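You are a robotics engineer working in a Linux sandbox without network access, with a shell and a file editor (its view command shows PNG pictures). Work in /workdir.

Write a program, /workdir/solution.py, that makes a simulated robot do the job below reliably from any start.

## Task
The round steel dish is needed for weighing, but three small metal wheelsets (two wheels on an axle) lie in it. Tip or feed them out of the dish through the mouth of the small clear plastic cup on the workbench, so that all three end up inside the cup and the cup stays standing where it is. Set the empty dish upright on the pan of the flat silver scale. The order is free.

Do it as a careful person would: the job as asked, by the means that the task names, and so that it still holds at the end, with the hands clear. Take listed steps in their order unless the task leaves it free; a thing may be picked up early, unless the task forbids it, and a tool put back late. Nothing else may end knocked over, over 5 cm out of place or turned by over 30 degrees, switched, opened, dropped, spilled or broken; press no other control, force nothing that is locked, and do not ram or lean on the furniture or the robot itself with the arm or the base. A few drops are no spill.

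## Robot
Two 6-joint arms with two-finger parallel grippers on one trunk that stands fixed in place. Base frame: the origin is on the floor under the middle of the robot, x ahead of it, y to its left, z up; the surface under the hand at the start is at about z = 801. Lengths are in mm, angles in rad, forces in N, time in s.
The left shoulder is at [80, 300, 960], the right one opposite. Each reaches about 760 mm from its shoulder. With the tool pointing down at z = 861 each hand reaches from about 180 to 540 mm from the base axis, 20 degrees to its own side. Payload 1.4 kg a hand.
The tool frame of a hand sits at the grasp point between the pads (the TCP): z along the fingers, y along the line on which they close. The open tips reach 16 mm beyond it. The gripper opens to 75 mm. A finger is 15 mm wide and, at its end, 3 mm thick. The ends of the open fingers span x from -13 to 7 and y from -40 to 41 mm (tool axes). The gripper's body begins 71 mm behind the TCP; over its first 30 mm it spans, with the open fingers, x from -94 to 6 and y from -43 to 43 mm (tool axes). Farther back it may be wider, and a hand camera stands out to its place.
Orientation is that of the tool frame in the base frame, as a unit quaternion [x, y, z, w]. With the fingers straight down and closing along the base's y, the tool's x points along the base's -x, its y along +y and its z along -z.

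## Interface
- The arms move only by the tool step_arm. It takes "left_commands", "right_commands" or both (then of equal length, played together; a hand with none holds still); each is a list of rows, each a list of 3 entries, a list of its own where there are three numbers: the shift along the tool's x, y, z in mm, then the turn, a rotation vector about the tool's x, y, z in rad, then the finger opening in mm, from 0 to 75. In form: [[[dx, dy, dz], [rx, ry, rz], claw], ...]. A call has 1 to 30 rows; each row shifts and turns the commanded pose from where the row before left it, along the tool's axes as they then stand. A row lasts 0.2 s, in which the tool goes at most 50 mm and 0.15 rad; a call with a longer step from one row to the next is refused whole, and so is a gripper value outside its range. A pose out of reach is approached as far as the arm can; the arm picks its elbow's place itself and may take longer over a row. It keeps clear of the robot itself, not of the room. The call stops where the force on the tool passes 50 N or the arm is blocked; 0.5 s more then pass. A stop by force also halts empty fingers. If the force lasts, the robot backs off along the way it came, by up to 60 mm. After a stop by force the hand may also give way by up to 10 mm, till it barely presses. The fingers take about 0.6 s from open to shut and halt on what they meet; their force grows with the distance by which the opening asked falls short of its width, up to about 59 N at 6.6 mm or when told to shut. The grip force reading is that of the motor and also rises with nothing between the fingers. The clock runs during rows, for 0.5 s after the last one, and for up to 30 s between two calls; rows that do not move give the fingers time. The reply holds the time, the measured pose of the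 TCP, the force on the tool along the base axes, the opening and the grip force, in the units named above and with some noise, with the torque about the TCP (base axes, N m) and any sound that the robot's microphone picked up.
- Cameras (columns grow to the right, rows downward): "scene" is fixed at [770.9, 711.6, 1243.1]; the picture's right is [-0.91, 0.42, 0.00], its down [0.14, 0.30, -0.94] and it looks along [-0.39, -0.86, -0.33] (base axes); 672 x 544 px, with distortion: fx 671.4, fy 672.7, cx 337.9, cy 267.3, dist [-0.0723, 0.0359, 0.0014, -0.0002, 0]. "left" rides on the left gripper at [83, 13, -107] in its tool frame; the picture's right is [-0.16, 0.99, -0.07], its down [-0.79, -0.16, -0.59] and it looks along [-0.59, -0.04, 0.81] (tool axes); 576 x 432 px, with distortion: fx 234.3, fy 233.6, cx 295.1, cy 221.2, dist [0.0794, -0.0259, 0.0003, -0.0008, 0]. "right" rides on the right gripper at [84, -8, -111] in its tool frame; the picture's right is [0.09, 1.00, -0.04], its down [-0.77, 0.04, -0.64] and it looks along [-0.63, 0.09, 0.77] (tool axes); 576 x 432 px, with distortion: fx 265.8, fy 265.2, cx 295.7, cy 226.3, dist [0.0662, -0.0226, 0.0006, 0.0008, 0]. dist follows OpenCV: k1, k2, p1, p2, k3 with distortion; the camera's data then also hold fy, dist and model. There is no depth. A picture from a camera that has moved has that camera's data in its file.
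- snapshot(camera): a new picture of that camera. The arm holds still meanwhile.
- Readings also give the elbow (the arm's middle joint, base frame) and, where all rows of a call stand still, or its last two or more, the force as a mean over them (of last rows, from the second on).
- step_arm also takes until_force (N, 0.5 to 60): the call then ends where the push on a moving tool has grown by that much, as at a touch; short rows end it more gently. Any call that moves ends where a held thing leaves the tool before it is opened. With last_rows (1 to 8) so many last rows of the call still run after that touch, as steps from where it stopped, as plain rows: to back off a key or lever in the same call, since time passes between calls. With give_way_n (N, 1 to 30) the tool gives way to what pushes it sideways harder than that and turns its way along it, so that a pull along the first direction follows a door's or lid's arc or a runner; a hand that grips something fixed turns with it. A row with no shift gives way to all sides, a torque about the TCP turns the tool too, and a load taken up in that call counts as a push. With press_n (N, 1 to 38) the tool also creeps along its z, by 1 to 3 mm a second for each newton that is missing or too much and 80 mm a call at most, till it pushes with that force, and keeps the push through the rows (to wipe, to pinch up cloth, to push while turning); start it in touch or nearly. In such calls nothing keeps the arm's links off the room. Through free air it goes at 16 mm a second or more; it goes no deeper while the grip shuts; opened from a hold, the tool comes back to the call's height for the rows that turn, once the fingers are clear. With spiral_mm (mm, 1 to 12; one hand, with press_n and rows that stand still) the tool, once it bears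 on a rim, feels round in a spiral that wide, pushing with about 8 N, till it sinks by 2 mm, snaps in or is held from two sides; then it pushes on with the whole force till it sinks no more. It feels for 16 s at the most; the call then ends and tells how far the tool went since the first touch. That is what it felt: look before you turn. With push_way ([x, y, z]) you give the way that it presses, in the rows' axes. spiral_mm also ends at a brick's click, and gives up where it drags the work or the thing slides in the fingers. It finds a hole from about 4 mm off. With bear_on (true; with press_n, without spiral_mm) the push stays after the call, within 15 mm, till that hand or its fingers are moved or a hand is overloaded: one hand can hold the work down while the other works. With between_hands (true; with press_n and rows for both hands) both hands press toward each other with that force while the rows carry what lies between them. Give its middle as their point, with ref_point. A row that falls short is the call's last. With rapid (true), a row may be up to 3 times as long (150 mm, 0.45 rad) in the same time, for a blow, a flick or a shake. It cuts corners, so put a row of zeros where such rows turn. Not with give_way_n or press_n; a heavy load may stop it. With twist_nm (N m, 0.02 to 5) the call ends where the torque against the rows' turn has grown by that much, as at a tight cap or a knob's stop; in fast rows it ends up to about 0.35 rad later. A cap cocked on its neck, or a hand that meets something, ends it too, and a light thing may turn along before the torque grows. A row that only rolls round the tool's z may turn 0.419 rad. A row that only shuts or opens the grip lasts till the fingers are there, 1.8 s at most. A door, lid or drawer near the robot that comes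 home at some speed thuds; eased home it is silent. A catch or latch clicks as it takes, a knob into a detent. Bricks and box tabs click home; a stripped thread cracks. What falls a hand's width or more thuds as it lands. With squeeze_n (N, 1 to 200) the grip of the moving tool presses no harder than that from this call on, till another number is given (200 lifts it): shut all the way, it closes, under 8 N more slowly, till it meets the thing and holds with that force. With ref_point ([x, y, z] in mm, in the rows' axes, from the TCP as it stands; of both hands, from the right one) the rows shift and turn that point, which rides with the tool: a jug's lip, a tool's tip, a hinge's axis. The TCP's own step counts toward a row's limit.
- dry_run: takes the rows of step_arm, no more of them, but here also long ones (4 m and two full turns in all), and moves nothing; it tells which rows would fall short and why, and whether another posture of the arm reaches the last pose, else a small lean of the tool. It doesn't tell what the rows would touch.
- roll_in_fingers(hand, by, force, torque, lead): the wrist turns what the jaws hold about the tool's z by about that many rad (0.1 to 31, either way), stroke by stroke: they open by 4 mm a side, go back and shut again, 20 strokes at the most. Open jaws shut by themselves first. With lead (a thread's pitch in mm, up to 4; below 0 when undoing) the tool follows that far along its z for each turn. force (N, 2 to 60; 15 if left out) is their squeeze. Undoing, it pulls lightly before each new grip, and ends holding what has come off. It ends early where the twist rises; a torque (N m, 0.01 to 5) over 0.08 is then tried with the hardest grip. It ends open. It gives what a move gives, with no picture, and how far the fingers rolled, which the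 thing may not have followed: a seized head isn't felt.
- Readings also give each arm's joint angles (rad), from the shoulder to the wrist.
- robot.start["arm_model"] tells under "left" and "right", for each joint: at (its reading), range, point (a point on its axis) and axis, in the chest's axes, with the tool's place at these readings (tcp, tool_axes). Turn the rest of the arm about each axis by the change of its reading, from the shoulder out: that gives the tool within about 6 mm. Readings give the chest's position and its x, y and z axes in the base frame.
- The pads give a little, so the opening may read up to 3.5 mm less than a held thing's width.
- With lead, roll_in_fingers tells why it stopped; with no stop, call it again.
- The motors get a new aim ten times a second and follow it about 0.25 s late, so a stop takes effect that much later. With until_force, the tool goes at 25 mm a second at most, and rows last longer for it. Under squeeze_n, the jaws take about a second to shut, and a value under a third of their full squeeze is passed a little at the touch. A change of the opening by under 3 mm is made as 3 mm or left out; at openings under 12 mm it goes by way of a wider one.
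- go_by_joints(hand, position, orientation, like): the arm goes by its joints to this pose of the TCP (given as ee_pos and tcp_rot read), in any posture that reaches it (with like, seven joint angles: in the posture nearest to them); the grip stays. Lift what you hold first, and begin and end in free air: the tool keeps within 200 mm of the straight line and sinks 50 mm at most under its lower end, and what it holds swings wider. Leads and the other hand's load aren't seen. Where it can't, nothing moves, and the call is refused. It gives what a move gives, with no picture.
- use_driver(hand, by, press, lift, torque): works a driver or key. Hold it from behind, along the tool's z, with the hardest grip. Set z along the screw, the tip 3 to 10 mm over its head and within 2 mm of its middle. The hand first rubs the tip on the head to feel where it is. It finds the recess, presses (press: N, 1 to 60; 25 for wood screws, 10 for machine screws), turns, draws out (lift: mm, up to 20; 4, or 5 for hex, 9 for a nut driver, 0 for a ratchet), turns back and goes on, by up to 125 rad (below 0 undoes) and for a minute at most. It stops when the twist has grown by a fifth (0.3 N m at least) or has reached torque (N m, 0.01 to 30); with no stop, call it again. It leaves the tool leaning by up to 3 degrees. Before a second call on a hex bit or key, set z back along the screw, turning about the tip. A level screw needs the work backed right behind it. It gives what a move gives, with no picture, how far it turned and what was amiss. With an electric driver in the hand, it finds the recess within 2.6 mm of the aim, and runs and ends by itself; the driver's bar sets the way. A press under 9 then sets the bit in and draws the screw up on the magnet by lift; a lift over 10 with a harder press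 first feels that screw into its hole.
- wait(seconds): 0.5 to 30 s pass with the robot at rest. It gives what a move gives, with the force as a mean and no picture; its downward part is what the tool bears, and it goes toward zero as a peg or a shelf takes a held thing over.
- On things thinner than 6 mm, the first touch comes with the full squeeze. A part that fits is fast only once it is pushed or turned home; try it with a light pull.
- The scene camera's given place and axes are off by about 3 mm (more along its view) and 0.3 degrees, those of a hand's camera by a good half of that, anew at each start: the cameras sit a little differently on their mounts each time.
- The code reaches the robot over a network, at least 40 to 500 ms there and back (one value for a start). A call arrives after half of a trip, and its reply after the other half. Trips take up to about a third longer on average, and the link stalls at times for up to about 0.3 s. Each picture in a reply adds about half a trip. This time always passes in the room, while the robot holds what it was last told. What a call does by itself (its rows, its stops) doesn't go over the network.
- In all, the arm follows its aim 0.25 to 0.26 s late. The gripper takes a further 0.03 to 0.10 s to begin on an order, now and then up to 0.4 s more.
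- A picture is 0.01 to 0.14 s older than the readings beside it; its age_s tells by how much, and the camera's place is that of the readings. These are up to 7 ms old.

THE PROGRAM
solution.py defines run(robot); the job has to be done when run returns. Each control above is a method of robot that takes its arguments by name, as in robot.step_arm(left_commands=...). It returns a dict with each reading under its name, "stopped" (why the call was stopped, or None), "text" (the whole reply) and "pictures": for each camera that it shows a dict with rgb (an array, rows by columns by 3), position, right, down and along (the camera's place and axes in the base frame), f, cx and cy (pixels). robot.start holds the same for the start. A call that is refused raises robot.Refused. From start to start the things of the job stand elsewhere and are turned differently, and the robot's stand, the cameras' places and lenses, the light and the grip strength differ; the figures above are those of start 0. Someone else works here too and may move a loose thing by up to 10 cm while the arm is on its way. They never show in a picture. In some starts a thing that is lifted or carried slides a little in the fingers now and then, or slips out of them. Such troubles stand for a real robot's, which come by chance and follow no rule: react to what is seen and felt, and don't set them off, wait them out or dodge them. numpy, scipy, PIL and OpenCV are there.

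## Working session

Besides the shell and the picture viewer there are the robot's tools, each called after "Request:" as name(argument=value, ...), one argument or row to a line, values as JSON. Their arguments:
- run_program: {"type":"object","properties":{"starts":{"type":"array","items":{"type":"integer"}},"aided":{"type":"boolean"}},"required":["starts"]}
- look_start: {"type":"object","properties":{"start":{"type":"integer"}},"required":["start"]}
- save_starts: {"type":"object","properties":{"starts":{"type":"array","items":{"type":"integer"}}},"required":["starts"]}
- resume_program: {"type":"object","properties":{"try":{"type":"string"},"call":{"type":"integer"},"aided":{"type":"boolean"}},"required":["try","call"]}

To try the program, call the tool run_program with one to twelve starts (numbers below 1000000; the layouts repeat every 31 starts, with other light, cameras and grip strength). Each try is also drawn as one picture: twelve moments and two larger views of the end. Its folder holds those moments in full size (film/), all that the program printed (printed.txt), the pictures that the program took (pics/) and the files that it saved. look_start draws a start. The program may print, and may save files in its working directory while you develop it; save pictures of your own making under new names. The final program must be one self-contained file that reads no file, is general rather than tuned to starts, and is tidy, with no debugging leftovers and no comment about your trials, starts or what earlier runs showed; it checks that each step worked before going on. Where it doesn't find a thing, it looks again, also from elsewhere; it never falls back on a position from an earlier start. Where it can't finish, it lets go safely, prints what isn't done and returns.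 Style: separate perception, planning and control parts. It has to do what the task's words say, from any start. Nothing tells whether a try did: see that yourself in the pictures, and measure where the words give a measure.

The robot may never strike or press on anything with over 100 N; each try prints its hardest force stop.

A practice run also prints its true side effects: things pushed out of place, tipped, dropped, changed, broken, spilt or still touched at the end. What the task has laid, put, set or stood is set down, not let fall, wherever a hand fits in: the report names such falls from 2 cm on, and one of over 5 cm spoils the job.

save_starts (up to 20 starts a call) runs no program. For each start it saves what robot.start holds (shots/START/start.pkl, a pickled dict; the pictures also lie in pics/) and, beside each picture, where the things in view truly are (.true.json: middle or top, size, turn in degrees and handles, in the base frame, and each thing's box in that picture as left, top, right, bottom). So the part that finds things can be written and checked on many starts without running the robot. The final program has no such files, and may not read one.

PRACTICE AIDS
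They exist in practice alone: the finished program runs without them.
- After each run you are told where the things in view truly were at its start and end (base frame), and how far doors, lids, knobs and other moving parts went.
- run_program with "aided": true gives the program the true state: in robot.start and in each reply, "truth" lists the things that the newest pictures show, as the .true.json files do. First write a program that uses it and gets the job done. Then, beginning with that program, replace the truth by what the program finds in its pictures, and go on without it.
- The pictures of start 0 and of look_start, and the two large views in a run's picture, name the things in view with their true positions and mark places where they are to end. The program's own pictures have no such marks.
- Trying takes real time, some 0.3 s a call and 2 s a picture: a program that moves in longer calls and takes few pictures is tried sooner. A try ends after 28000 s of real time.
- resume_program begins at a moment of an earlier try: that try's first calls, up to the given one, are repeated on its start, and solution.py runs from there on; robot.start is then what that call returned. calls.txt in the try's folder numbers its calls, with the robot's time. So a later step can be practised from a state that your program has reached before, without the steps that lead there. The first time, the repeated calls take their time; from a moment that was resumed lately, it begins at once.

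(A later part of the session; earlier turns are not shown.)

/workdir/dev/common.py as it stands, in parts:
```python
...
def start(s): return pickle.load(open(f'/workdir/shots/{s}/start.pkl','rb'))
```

View /tmp/h.png

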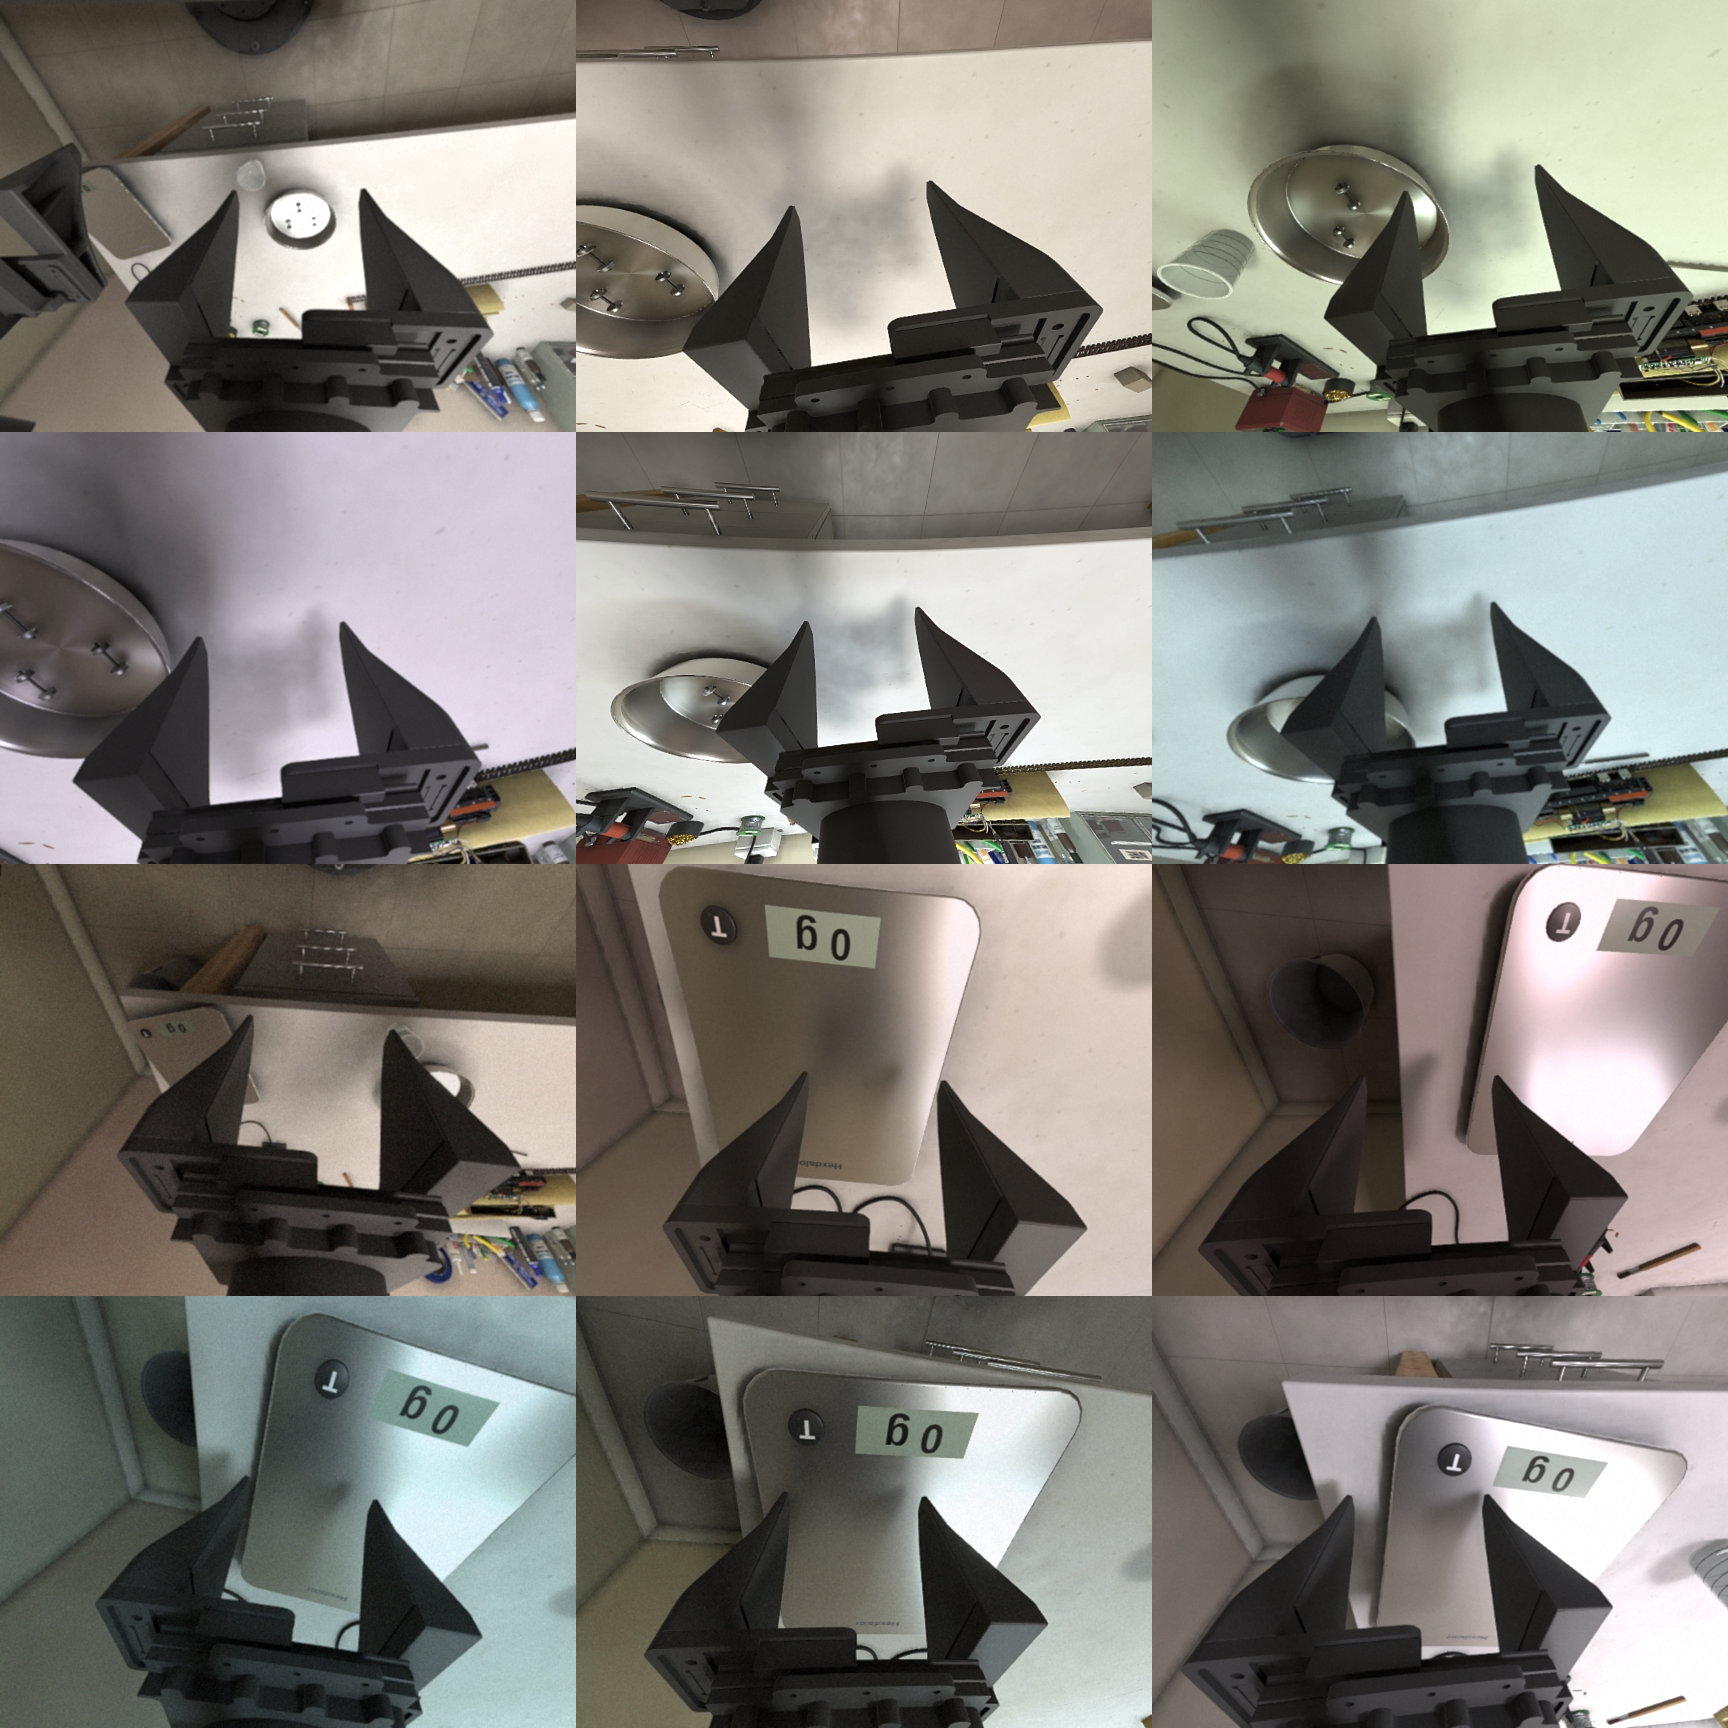

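View /tmp/c.png

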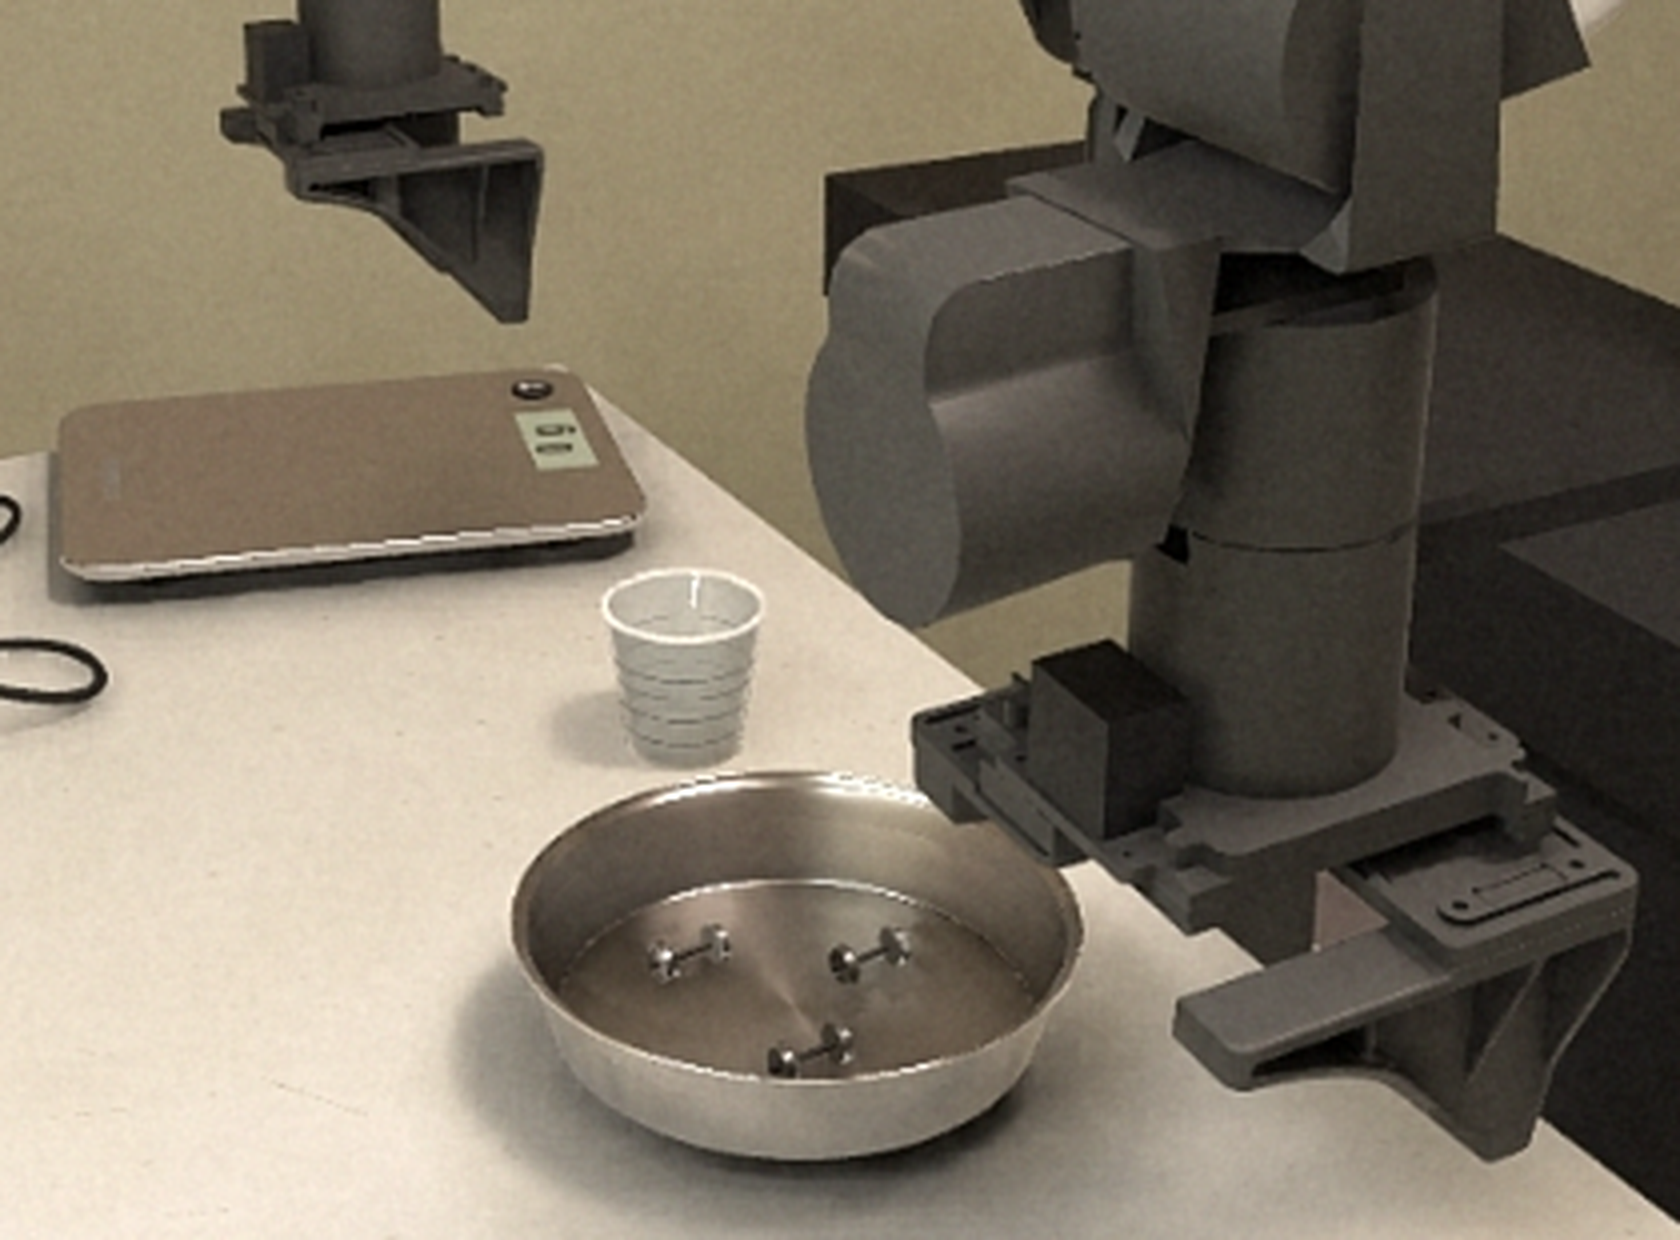

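View /tmp/m2.png

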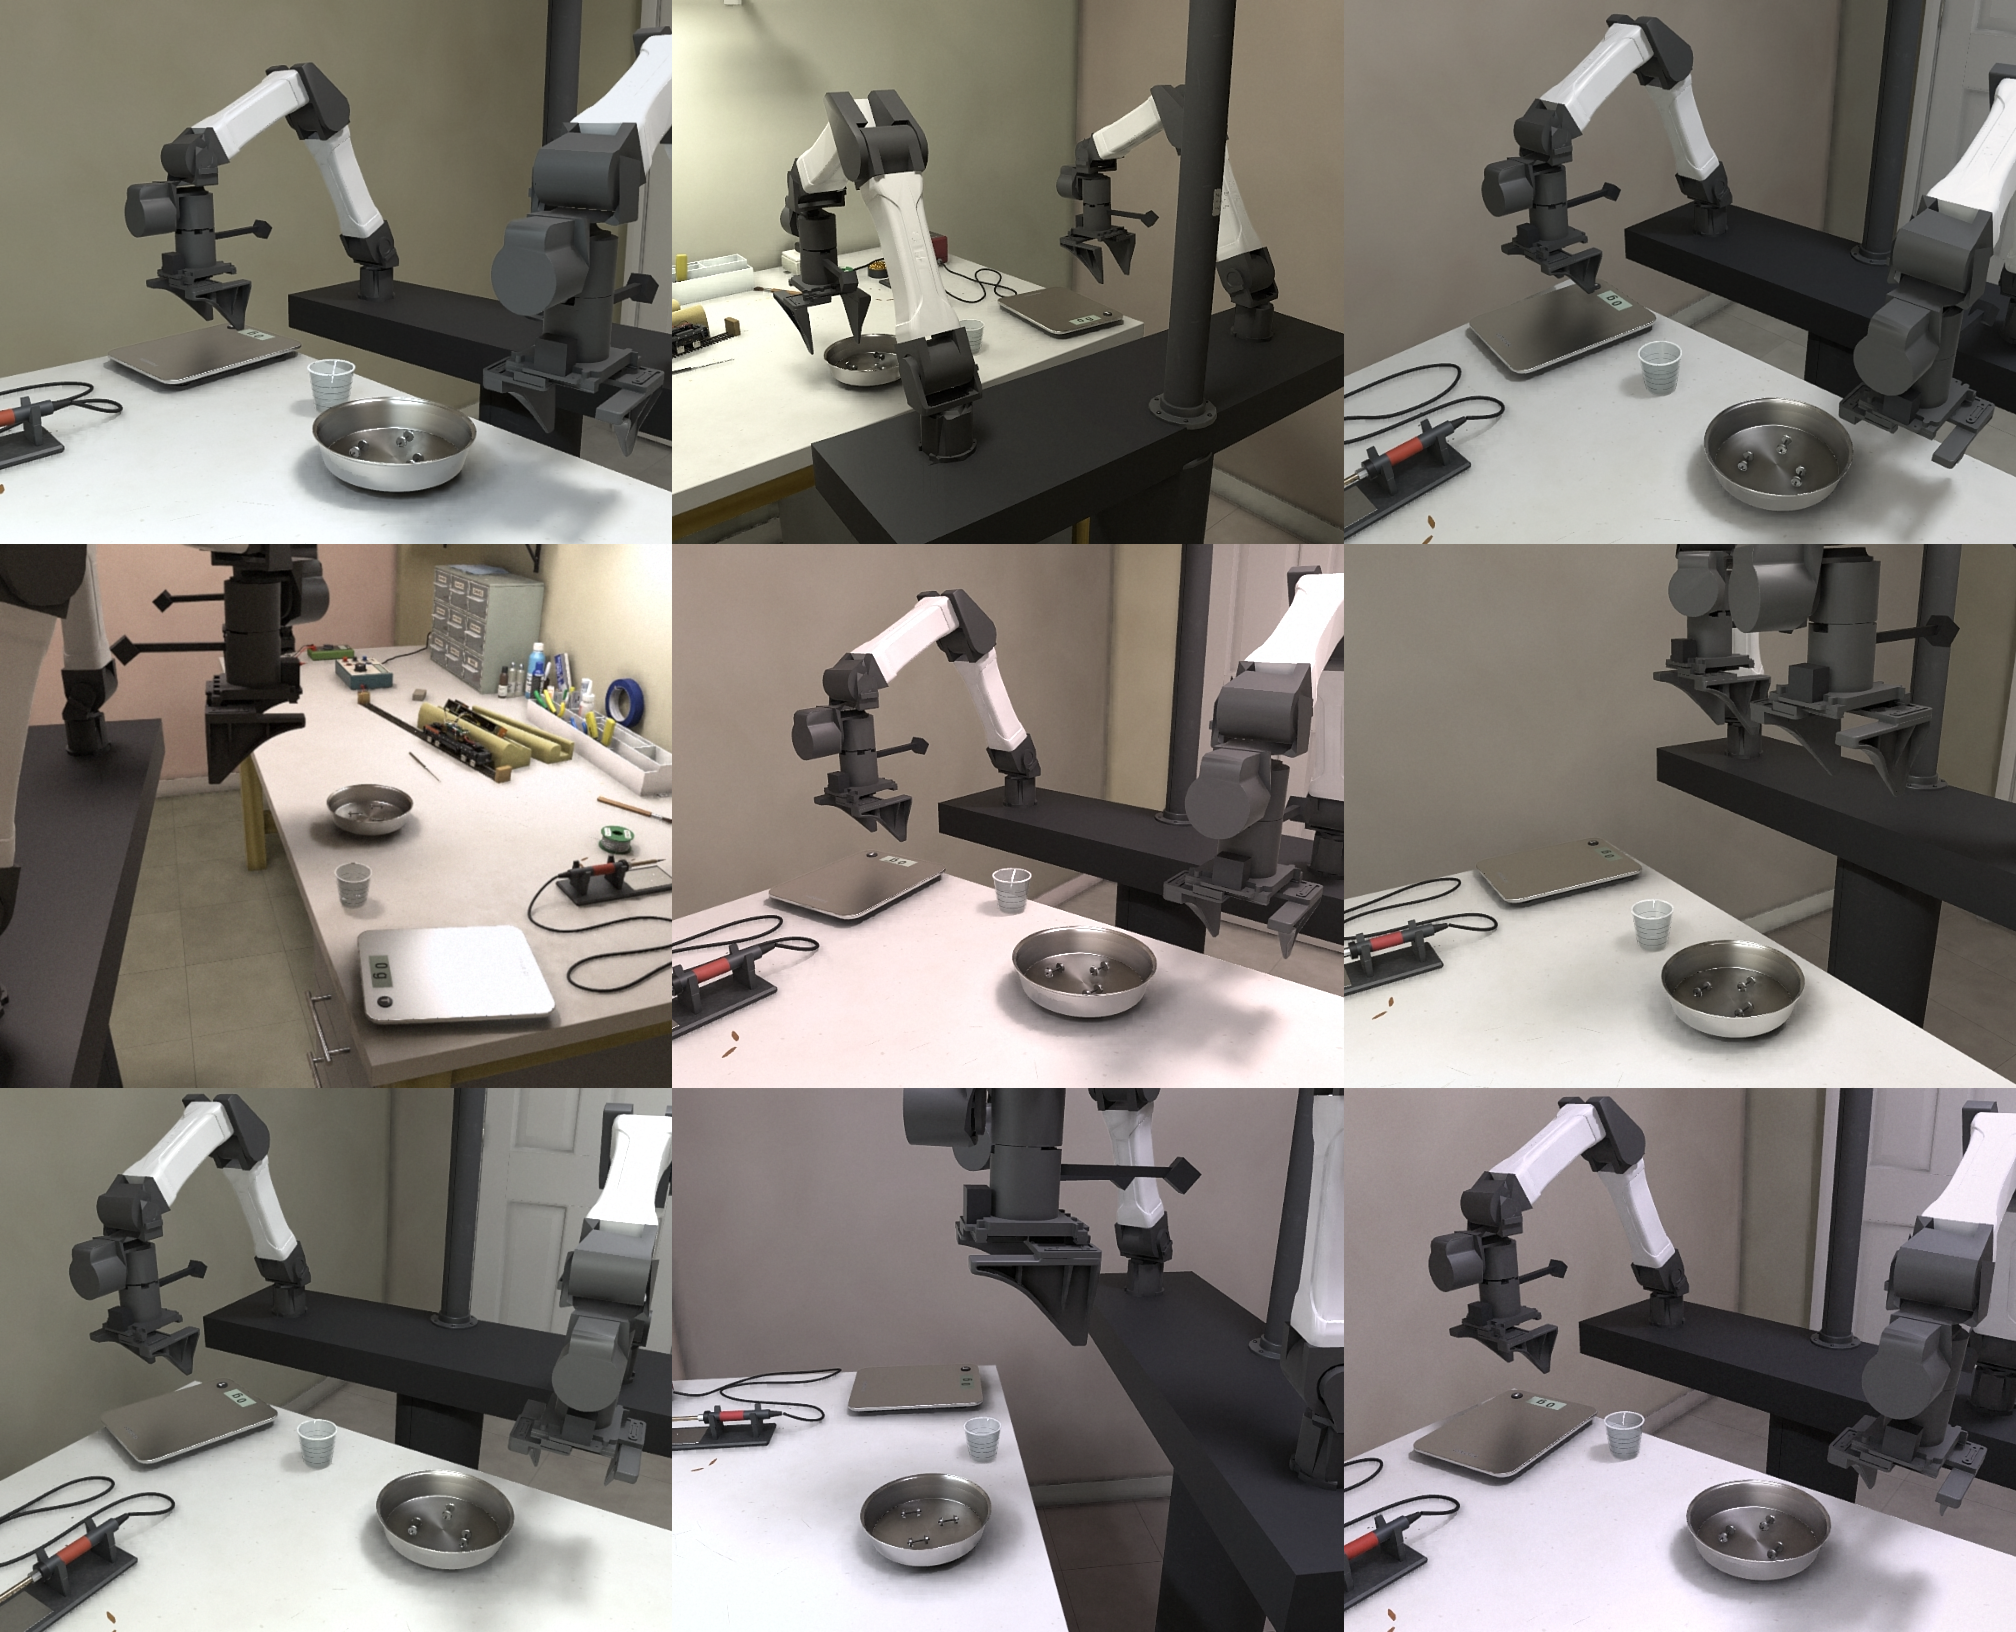

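```bash
cd /workdir; cat > solution.py <<'E'
import numpy as np, pickle, time
from scipy.spatial.transform import Rotation as Rot
LOG=[]
def orient(yaw,tilt,roll=0):
    R0=np.array([[-1,0,0],[0,1,0],[0,0,-1.]])
    return Rot.from_euler('z',yaw).as_matrix()@Rot.from_euler('y',-tilt).as_matrix()@Rot.from_euler('z',roll).as_matrix()@R0
class Arm:
    def __init__(s,robot,side):
        s.r=robot;s.side=side;s.last=robot.start
        s.p,s.R=s.meas();s.g=75.
    def meas(s):
        return np.array(s.last[s.side+'_ee_pos'],float),Rot.from_quat(s.last[s.side+'_tcp_rot']).as_matrix()
    def go(s,p,R,g=None,step=30,**kw):
        p=np.array(p,float)
        if g is not None: s.g=g
        rv=Rot.from_matrix(s.R.T@R).as_rotvec()
        n=int(max(1,np.ceil(np.linalg.norm(p-s.p)/step),np.ceil(np.linalg.norm(rv)/0.12)))
        rows=[];Rc=s.R.copy()
        for i in range(n):
            rows.append([(Rc.T@(p-s.p)/n).tolist(),(rv/n).tolist(),s.g]);Rc=Rc@Rot.from_rotvec(rv/n).as_matrix()
        s.last=s.r.step_arm(**{s.side+'_commands':rows},**kw)
        s.p,s.R=p,R
        pm,Rm=s.meas()
        print(s.side,'t',s.last['clock'],'cmd',p.round(1),'err',(pm-p).round(1),np.degrees(Rot.from_matrix(Rm@R.T).as_rotvec()).round(1),'F',s.last[s.side+'_contact_force'],s.last[s.side+'_finger_gap'],s.last['stopped'],list(s.last['pictures']))
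def snap(robot,c,tag=''):
    r=robot.snapshot(camera=c);r['tag']=tag;LOG.append(dict(r));return r
def run(robot):
    T={t['name']:t for t in robot.start['truth']}
    print(type(robot.start['truth']),robot.start['truth'][:2])
    dish=np.array(T['steel parts dish']['centre']);cup=np.array(T['mixing cup']['centre']);pan=np.array(T['kitchen scale pan']['top'])
    L=Arm(robot,'left');Rr=Arm(robot,'right')
    az=lambda p,y=300:np.arctan2(p[1]-y,p[0]-60)
    L.go(L.p+[0,0,60],L.R)
    print(L.last['text'])
    L.go(L.p,L.R)
    L.go(L.p,L.R)
    print(robot.dry_run(left_commands=[[[-300,0,0],[0,0,0],75]]))
    r=snap(robot,'left');print(r['text'],r.keys())
    for off,tilt,roll,g in [((-30,0,150),0,0,75),((-30,0,100),0,0,75),((-30,0,100),-0.25,0,75),((0,0,60),0.0,0,75),((0,0,60),0.3,0,40),((0,0,45),0.3,0,20),((0,0,45),0.1,1.2,0),((0,0,45),0.1,-1.2,0)]:
        p=dish+off
        L.go(p,orient(az(p),tilt,roll),g);snap(robot,'left','dish');snap(robot,'scene','dish')
    for off,tilt,roll,g in [((0,0,120),0.3,0,75),((0,0,60),0.35,0,75),((0,0,60),0.35,0,10)]:
        p=cup+off
        L.go(p,orient(az(p),tilt,roll),g);snap(robot,'left','cup');snap(robot,'scene','cup')
    Rr.go(Rr.p+[-50,0,100],orient(0,0));snap(robot,'right','scale')
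    Rr.go(np.r_[cup[:2]+[-20,-130],cup[2]+60],orient(0.5,0.2,1.0));snap(robot,'right','cup')
    pickle.dump(LOG,open('log.pkl','wb'))
E
```

```text
(no output)
```

Request:
run_program(
  starts=[0],
  aided=true,
)

```text
start 0: the program ran to its end; ended at 37 s after 42 calls; force stops 0; side effects: none; picture: runs/003_start0/film.png
truly, at the start (base frame, mm): spare wheelset middle [487.0, 180.0, 821.0], turned -81.0 degrees; mixing cup middle [431.0, -22.0, 827.0], turned -16.0 degrees; spare wheelset middle [496.0, 123.0, 821.0], turned -81.0 degrees; spare wheelset middle [451.0, 145.0, 821.0], turned -81.0 degrees; steel parts dish middle [476.0, 149.0, 823.0], turned -81.0 degrees; kitchen scale pan top [489.0, -273.0, 820.0], turned -102.0 degrees; kitchen scale tare button middle [372.0, -306.0, 821.0], slid to -0.0 (shut 0.0, open 2.0); kitchen scale middle [471.0, -269.0, 810.0], turned -102.0 degrees; soldering iron cord middle [707.0, -239.0, 805.0]; sound decoder middle [742.0, 458.0, 863.0], turned -75.0 degrees; motor flywheel middle [741.0, 460.0, 847.0], turned to 0.0 degrees (shut 0.0, open 360.0); locomotive chassis middle [742.0, 455.0, 842.0], turned -75.0 degrees; wire harness middle [732.0, 502.0, 879.0], turned to -0.0 degrees (shut -100.0, open 0.0); harness socket middle [731.0, 508.0, 893.0], turned to -25.0 degrees (shut -25.0, open 90.0); front truck middle [724.0, 524.0, 829.0], turned to -0.0 degrees (shut 0.0, open 4.0); soldering iron middle [778.0, -121.0, 840.0], turned 2.0 degrees
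truly, at the end (base frame, mm): spare wheelset middle [487.0, 180.0, 821.0], turned -81.0 degrees; mixing cup middle [431.0, -22.0, 827.0], turned -16.0 degrees; spare wheelset middle [496.0, 123.0, 821.0], turned -81.0 degrees; spare wheelset middle [451.0, 145.0, 821.0], turned -81.0 degrees; steel parts dish middle [476.0, 149.0, 823.0], turned -81.0 degrees; kitchen scale pan top [489.0, -273.0, 820.0], turned -102.0 degrees; kitchen scale middle [471.0, -269.0, 810.0], turned -102.0 degrees; kitchen scale tare button middle [372.0, -306.0, 821.0], slid to -0.0 (shut 0.0, open 2.0); soldering iron cord middle [707.0, -239.0, 805.0]; soldering iron middle [778.0, -121.0, 840.0], turned 2.0 degrees; soldering iron stand middle [796.0, -120.0, 826.0], turned -88.0 degrees
truly, parts that move: kitchen scale tare button slides from 0 (shut) to 2 (open) mm: -0 at the start, -0 to -0 on the way, -0 at the end; motor flywheel turns from 0 (shut) to 360 (open) degrees: 0 at the start, 0 to 0 on the way, 0 at the end; wire harness turns from -100 (shut) to 0 (open) degrees: -0 at the start, -0 to -0 on the way, -0 at the end; harness socket turns from -25 (shut) to 90 (open) degrees: -25 at the start, -25 to -25 on the way, -25 at the end; front truck turns from 0 (shut) to 4 (open) degrees: -0 at the start, -0 to -0 on the way, -0 at the end; rear coupler turns from 0 (shut) to 18 (open) degrees: -0 at the start, -0 to -0 on the way, -0 at the end; rear truck turns from 0 (shut) to 4 (open) degrees: 0 at the start, 0 to 0 on the way, 0 at the end; orange motor lead turns from 0 (shut) to 40 (open) degrees: 0 at the start, 0 to 0 on the way, 0 at the end
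0, 847.0], 'handles': [[749.0, 430.0, 847.0]], 'moves': 'turns', 'axis': [0.26, -0.97, 0.0], 'pivot': [742.0, 456.0, 847.0], 'now': 0.0, 'shut_open': [0.0, 360.0]}, {'name': 'locomotive chassis', 'centre': [742.0, 455.0, 842.0], 'size': [214.0, 37.0, 45.0], 'yaw': -75.0, 'tilt': 0, 'foot_top_z': [820.0, 865.0]}, {'name': 'wire harness', 'centre': [732.0, 502.0, 879.0], 'handles': [[731.0, 505.0, 888.0]], 'moves': 'turns', 'axis': [0.97, 0.26, 0.0], 'pivot': [733.0, 497.0, 870.0], 'now': -0.0, 'shut_open': [-100.0, 0.0]}, {'name': 'harness socket', 'centre': [731.0, 508.0, 893.0], 'handles': [[731.0, 509.0, 894.0]], 'moves': 'turns', 'axis': [1.0, 0.03, 0.0], 'pivot': [731.0, 505.0, 888.0], 'now': -25.0, 'shut_open': [-25.0, 90.0]}, {'name': 'soldering iron', 'centre': [778.0, -121.0, 840.0], 'size': [192.0, 21.0, 21.0], 'yaw': 2.0, 'tilt': 5, 'foot_top_z': [829.0, 851.0]}, {'name': 'front truck', 'centre': [724.0, 524.0, 829.0], 'moves': 'turns', 'axis': [0.97, 0.26, 0.0], 'pivot': [724.0, 522.0, 832.0], 'now': -0.0, 'shut_open': [0.0, 4.0]}], 'pictures': {}}
taken dict_keys(['stopped', 'text', 'taken', 'truth', 'pictures', 'tag'])
left t 5.4 cmd [446. 149. 973.] err [ 8.2 17.4 -4.7] [-1.6 -4.2  3.4] F [-12.7, 4.5, -7.0] 75.0 None []
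left t 7.1 cmd [446. 149. 923.] err [-7.6 21.7 -9.8] [0.1 0.8 3.3] F [8.2, -2.6, 1.2] 75.0 None []
left t 9.1 cmd [446. 149. 923.] err [ 5.9 17.7 -7.5] [ -4.  -10.7   3.3] F [-9.3, 3.8, -4.1] 75.0 None []
left t 11.2 cmd [476. 149. 883.] err [-5.5 22.9 -7.3] [-2.1 -5.8  3.1] F [9.7, -2.9, 0.5] 75.0 None []
left t 13.2 cmd [476. 149. 883.] err [-5.6 23.  -7. ] [-1.9 -5.8  3.3] F [6.8, -2.5, 0.0] 40.0 None []
left t 15.3 cmd [476. 149. 868.] err [-2.5 21.6  1.7] [-2.4 -7.2  3.2] F [0.8, -0.8, 0.9] 20.0 None []
left t 18.9 cmd [476. 149. 868.] err [-2.  21.6  0.5] [-2.2 -7.5  2.9] F [-4.2, 0.3, -0.1] 0.0 None []
left t 24.3 cmd [476. 149. 868.] err [-2.9 23.4 -7.1] [-2.1 -5.9  3.7] F [3.8, -0.9, 0.3] 0.0 None []
left t 27.3 cmd [431. -22. 947.] err [-2.8 23.9  1.9] [-3.  -7.   2.6] F [-5.3, 5.9, -3.7] 75.0 None []
left t 29.1 cmd [431. -22. 887.] err [ 4.4 19.4  3.6] [-2.7 -6.9  3. ] F [0.5, 0.2, 1.4] 75.0 None []
left t 31.0 cmd [431. -22. 887.] err [ 4.6 19.9  3.1] [-2.6 -6.8  3. ] F [-0.8, 0.9, 0.2] 10.4 None []
right t 33.2 cmd [ 347.1 -299.7  984.6] err [ 0.  -0.2 -4.5] [-0.2  0.8  0.5] F [4.5, 1.4, -0.2] 75.0 None []
right t 36.8 cmd [ 411. -152.  887.] err [-1.9 -8.5  8.3] [ 0.1  0.2 -4.7] F [-1.4, -1.3, 0.0] 75.0 None []
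```

```bash
cd /workdir/runs/003_start0; ls . pics film; cut -c1-400 printed.txt; cat calls.txt | cut -c1-200 | head -20
```

```text
.:
calls.txt
film
film.png
log.pkl
pics
printed.txt
solution.py

film:
00_0s.png
01_5s.png
02_8s.png
03_10s.png
04_12s.png
05_16s.png
06_19s.png
07_25s.png
08_28s.png
09_30s.png
10_37s.png
11_37s.png

pics:
000_left.json
000_left.png
000_right.json
000_right.png
000_scene.json
000_scene.png
005_left.json
005_left.png
008_left.json
008_left.png
009_scene.json
009_scene.png
011_left.json
011_left.png
012_scene.json
012_scene.png
014_left.json
014_left.png
015_scene.json
015_scene.png
017_left.json
017_left.png
018_scene.json
018_scene.png
020_left.json
020_left.png
021_scene.json
021_scene.png
023_left.json
023_left.png
024_scene.json
024_scene.png
026_left.json
026_left.png
027_scene.json
027_scene.png
029_left.json
029_left.png
031_scene.json
031_scene.png
033_left.json
033_left.png
034_scene.json
034_scene.png
036_left.json
036_left.png
037_scene.json
037_scene.png
039_left.json
039_left.png
040_scene.json
040_scene.png
042_right.json
042_right.png
045_right.json
045_right.png
<class 'list'> [{'name': 'spare wheelset', 'centre': [487.0, 180.0, 821.0], 'size': [11.0, 25.0, 11.0], 'yaw': -81.0, 'tilt': 0, 'foot_top_z': [816.0, 827.0]}, {'name': 'mixing cup', 'centre': [431.0, -22.0, 827.0], 'size': [54.0, 52.0, 52.0], 'yaw': -16.0, 'tilt': 0, 'foot_top_z': [801.0, 853.0]}]
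left t 1.1 cmd [399.6 300.4 945.3] err [-0.5  0.  -6.1] [ 0.1  0.8 -0. ] F [-0.7, 0.0, -2.2] 75.0 None []
clock: 1.1
left_ee_pos: [399.1, 300.4, 939.2]
left_tcp_rot: [0.001, 1.0, -0.003, -0.002]
left_contact_force: [-0.7, 0.0, -2.2]
left_moment: [-0.03, -0.07, -0.04]
left_finger_gap: 75.0
left_grip_force: 0.0
left_joint angles: [-0.003, 0.44, 0.0, 1.449, 1.257, 1.564, -0.005]
left_elbow: [191.8, 300.0, 1198.9]
right_ee_pos: [397.1, -299.5, 884.6]
right_tcp_rot: [-0.004, 1.0, -0.003, 0.001]
right_contact_force: [-0.2, 0.4, -0.1]
right_moment: [0.0, -0.03, 0.01]
right_finger_gap: 75.0
right_grip_force: 0.2
right_joint angles: [0.005, 0.466, 0.0, 1.63, 1.044, 1.578, -0.005]
right_elbow: [199.0, -299.0, 1196.0]
left joints allow a turn about the tool's z of: [2.094, -2.094]
chest position: [-0.1, -0.2, 959.7]
chest axes: [[1.0, 0.0, 0.0], [0.0, 1.0, 0.0], [0.0, 0.0, 1.0]]
left t 2.0 cmd [399.6 300.4 945.3] err [-0.4  0.3 -6.2] [ 0.1  0.8 -0. ] F [0.4, 0.1, -2.1] 75.0 None []
left t 2.9 cmd [399.6 300.4 945.3] err [-0.4  0.3 -6.2] [ 0.1  0.8 -0. ] F [-0.6, 0.0, -2.7] 75.0 None []
{'stopped': None, 'text': 'left hand would fall short: row 1 (row 1: joint 4 at its end (1 is at the shoulder); short by 214.0 mm and 0.0 rad; no clear posture reaches the last pose from here)', 'left hand would fall short': 'row 1 (row 1: joint 4 at its end (1 is at the shoulder); short by 214.0 mm and 0.0 rad; no clear posture reaches the last pose from here)', 'truth': [{'name': 'spare wheelset
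taken dict_keys(['stopped', 'text', 'taken', 'truth', 'pictures', 'tag'])
left t 5.4 cmd [446. 149. 973.] err [ 8.2 17.4 -4.7] [-1.6 -4.2  3.4] F [-12.7, 4.5, -7.0] 75.0 None []
left t 7.1 cmd [446. 149. 923.] err [-7.6 21.7 -9.8] [0.1 0.8 3.3] F [8.2, -2.6, 1.2] 75.0 None []
left t 9.1 cmd [446. 149. 923.] err [ 5.9 17.7 -7.5] [ -4.  -10.7   3.3] F [-9.3, 3.8, -4.1] 75.0 None []
left t 11.2 cmd [476. 149. 883.] err [-5.5 22.9 -7.3] [-2.1 -5.8  3.1] F [9.7, -2.9, 0.5] 75.0 None []
left t 13.2 cmd [476. 149. 883.] err [-5.6 23.  -7. ] [-1.9 -5.8  3.3] F [6.8, -2.5, 0.0] 40.0 None []
left t 15.3 cmd [476. 149. 868.] err [-2.5 21.6  1.7] [-2.4 -7.2  3.2] F [0.8, -0.8, 0.9] 20.0 None []
left t 18.9 cmd [476. 149. 868.] err [-2.  21.6  0.5] [-2.2 -7.5  2.9] F [-4.2, 0.3, -0.1] 0.0 None []
left t 24.3 cmd [476. 149. 868.] err [-2.9 23.4 -7.1] [-2.1 -5.9  3.7] F [3.8, -0.9, 0.3] 0.0 None []
left t 27.3 cmd [431. -22. 947.] err [-2.8 23.9  1.9] [-3.  -7.   2.6] F [-5.3, 5.9, -3.7] 75.0 None []
left t 29.1 cmd [431. -22. 887.] err [ 4.4 19.4  3.6] [-2.7 -6.9  3. ] F [0.5, 0.2, 1.4] 75.0 None []
left t 31.0 cmd [431. -22. 887.] err [ 4.6 19.9  3.1] [-2.6 -6.8  3. ] F [-0.8, 0.9, 0.2] 10.4 None []
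right t 33.2 cmd [ 347.1 -299.7  984.6] err [ 0.  -0.2 -4.5] [-0.2  0.8  0.5] F [4.5, 1.4, -0.2] 75.0 None []
right t 36.8 cmd [ 411. -152.  887.] err [-1.9 -8.5  8.3] [ 0.1  0.2 -4.7] F [-1.4, -1.3, 0.0] 75.0 None []
1 1.1 s step_arm
2 2.0 s step_arm
3 2.9 s step_arm
4 3.1 s dry_run
5 3.3 s snapshot
6 5.4 s step_arm
7 5.6 s snapshot
8 5.9 s snapshot
9 7.1 s step_arm
10 7.4 s snapshot
11 7.7 s snapshot
12 9.1 s step_arm
13 9.3 s snapshot
14 9.7 s snapshot
15 11.2 s step_arm
16 11.5 s snapshot
17 11.8 s snapshot
18 13.2 s step_arm
19 13.4 s snapshot
20 13.7 s snapshot
```

View /workdir/runs/003_start0/film.png

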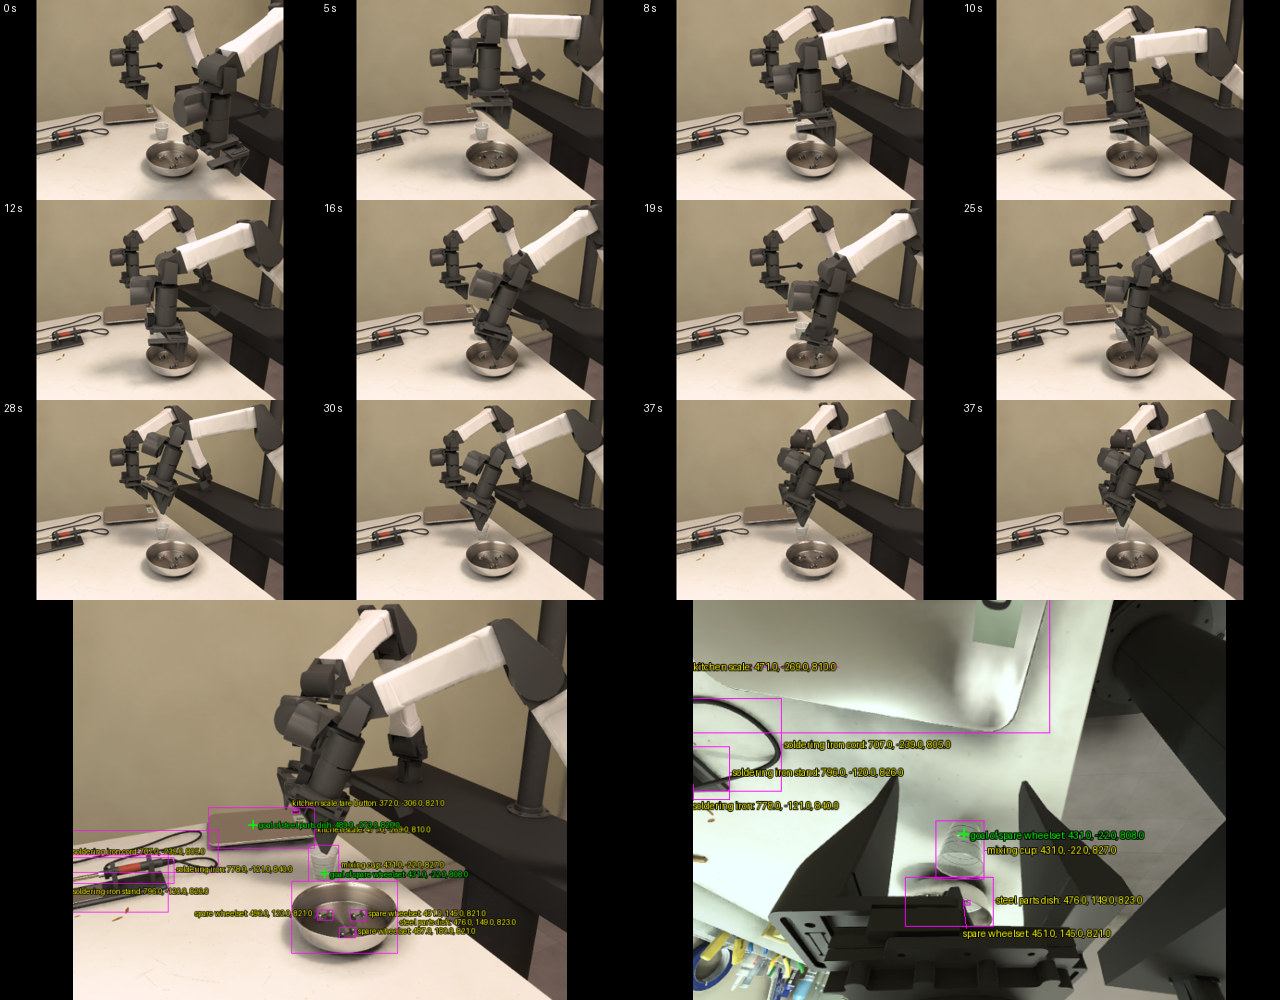

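```bash
cd /workdir; cat > dev/mont.py <<'E'
import sys
from PIL import Image,ImageDraw
def mont(files,out,cols=3,scale=1,crop=None):
    ims=[Image.open(f).convert('RGB') if isinstance(f,str) else Image.fromarray(f) for f in files]
    if crop: ims=[i.crop(crop) for i in ims]
    ims=[i.resize((int(i.width*scale),int(i.height*scale)),Image.LANCZOS) for i in ims]
    w=max(i.width for i in ims);h=max(i.height for i in ims)
    M=Image.new('RGB',(w*cols,h*((len(ims)+cols-1)//cols)))
    for k,i in enumerate(ims):
        M.paste(i,(k%cols*w,k//cols*h))
        if isinstance(files[k],str): ImageDraw.Draw(M).text((k%cols*w+3,k//cols*h+3),files[k][-40:],fill=(255,255,0))
    M.save(out)
if __name__=='__main__':
    mont(sys.argv[4:],sys.argv[1],int(sys.argv[2]),float(sys.argv[3]))
E
python dev/mont.py /tmp/a.png 3 1 runs/003_start0/pics/0{08,11,14,17,20,23,26,29,33,36,39}_left.png runs/003_start0/pics/042_right.png
python -c "
import pickle
L=pickle.load(open('/workdir/runs/003_start0/log.pkl','rb'))
print(L[3]['truth'][:4], L[3]['taken'], {k:v for k,v in L[3]['pictures']['left'].items() if k!='rgb'})"
```

```text
[{'name': 'spare wheelset', 'centre': [487.0, 180.0, 821.0], 'size': [11.0, 25.0, 11.0], 'yaw': -81.0, 'tilt': 0, 'foot_top_z': [816.0, 827.0]}, {'name': 'mixing cup', 'centre': [431.0, -22.0, 827.0], 'size': [54.0, 52.0, 52.0], 'yaw': -16.0, 'tilt': 0, 'foot_top_z': [801.0, 853.0]}, {'name': 'spare wheelset', 'centre': [496.0, 123.0, 821.0], 'size': [11.0, 25.0, 11.0], 'yaw': -81.0, 'tilt': 0, 'foot_top_z': [816.0, 827.0]}, {'name': 'spare wheelset', 'centre': [451.0, 145.0, 821.0], 'size': [11.0, 25.0, 11.0], 'yaw': -81.0, 'tilt': 0, 'foot_top_z': [816.0, 827.0]}]  {'position': array([ 364.3,  209.3, 1022.3]), 'right': array([0.456 , 0.8879, 0.0618]), 'down': array([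 0.7079, -0.4039,  0.5795]), 'along': array([ 0.5395, -0.2204, -0.8126]), 'f': 234.3, 'cx': 295.1, 'cy': 221.2, 'fy': 233.6, 'dist': array([ 0.0794, -0.0259,  0.0003, -0.0008,  0.    ]), 'model': 'radial', 'age_s': 0.022}
```

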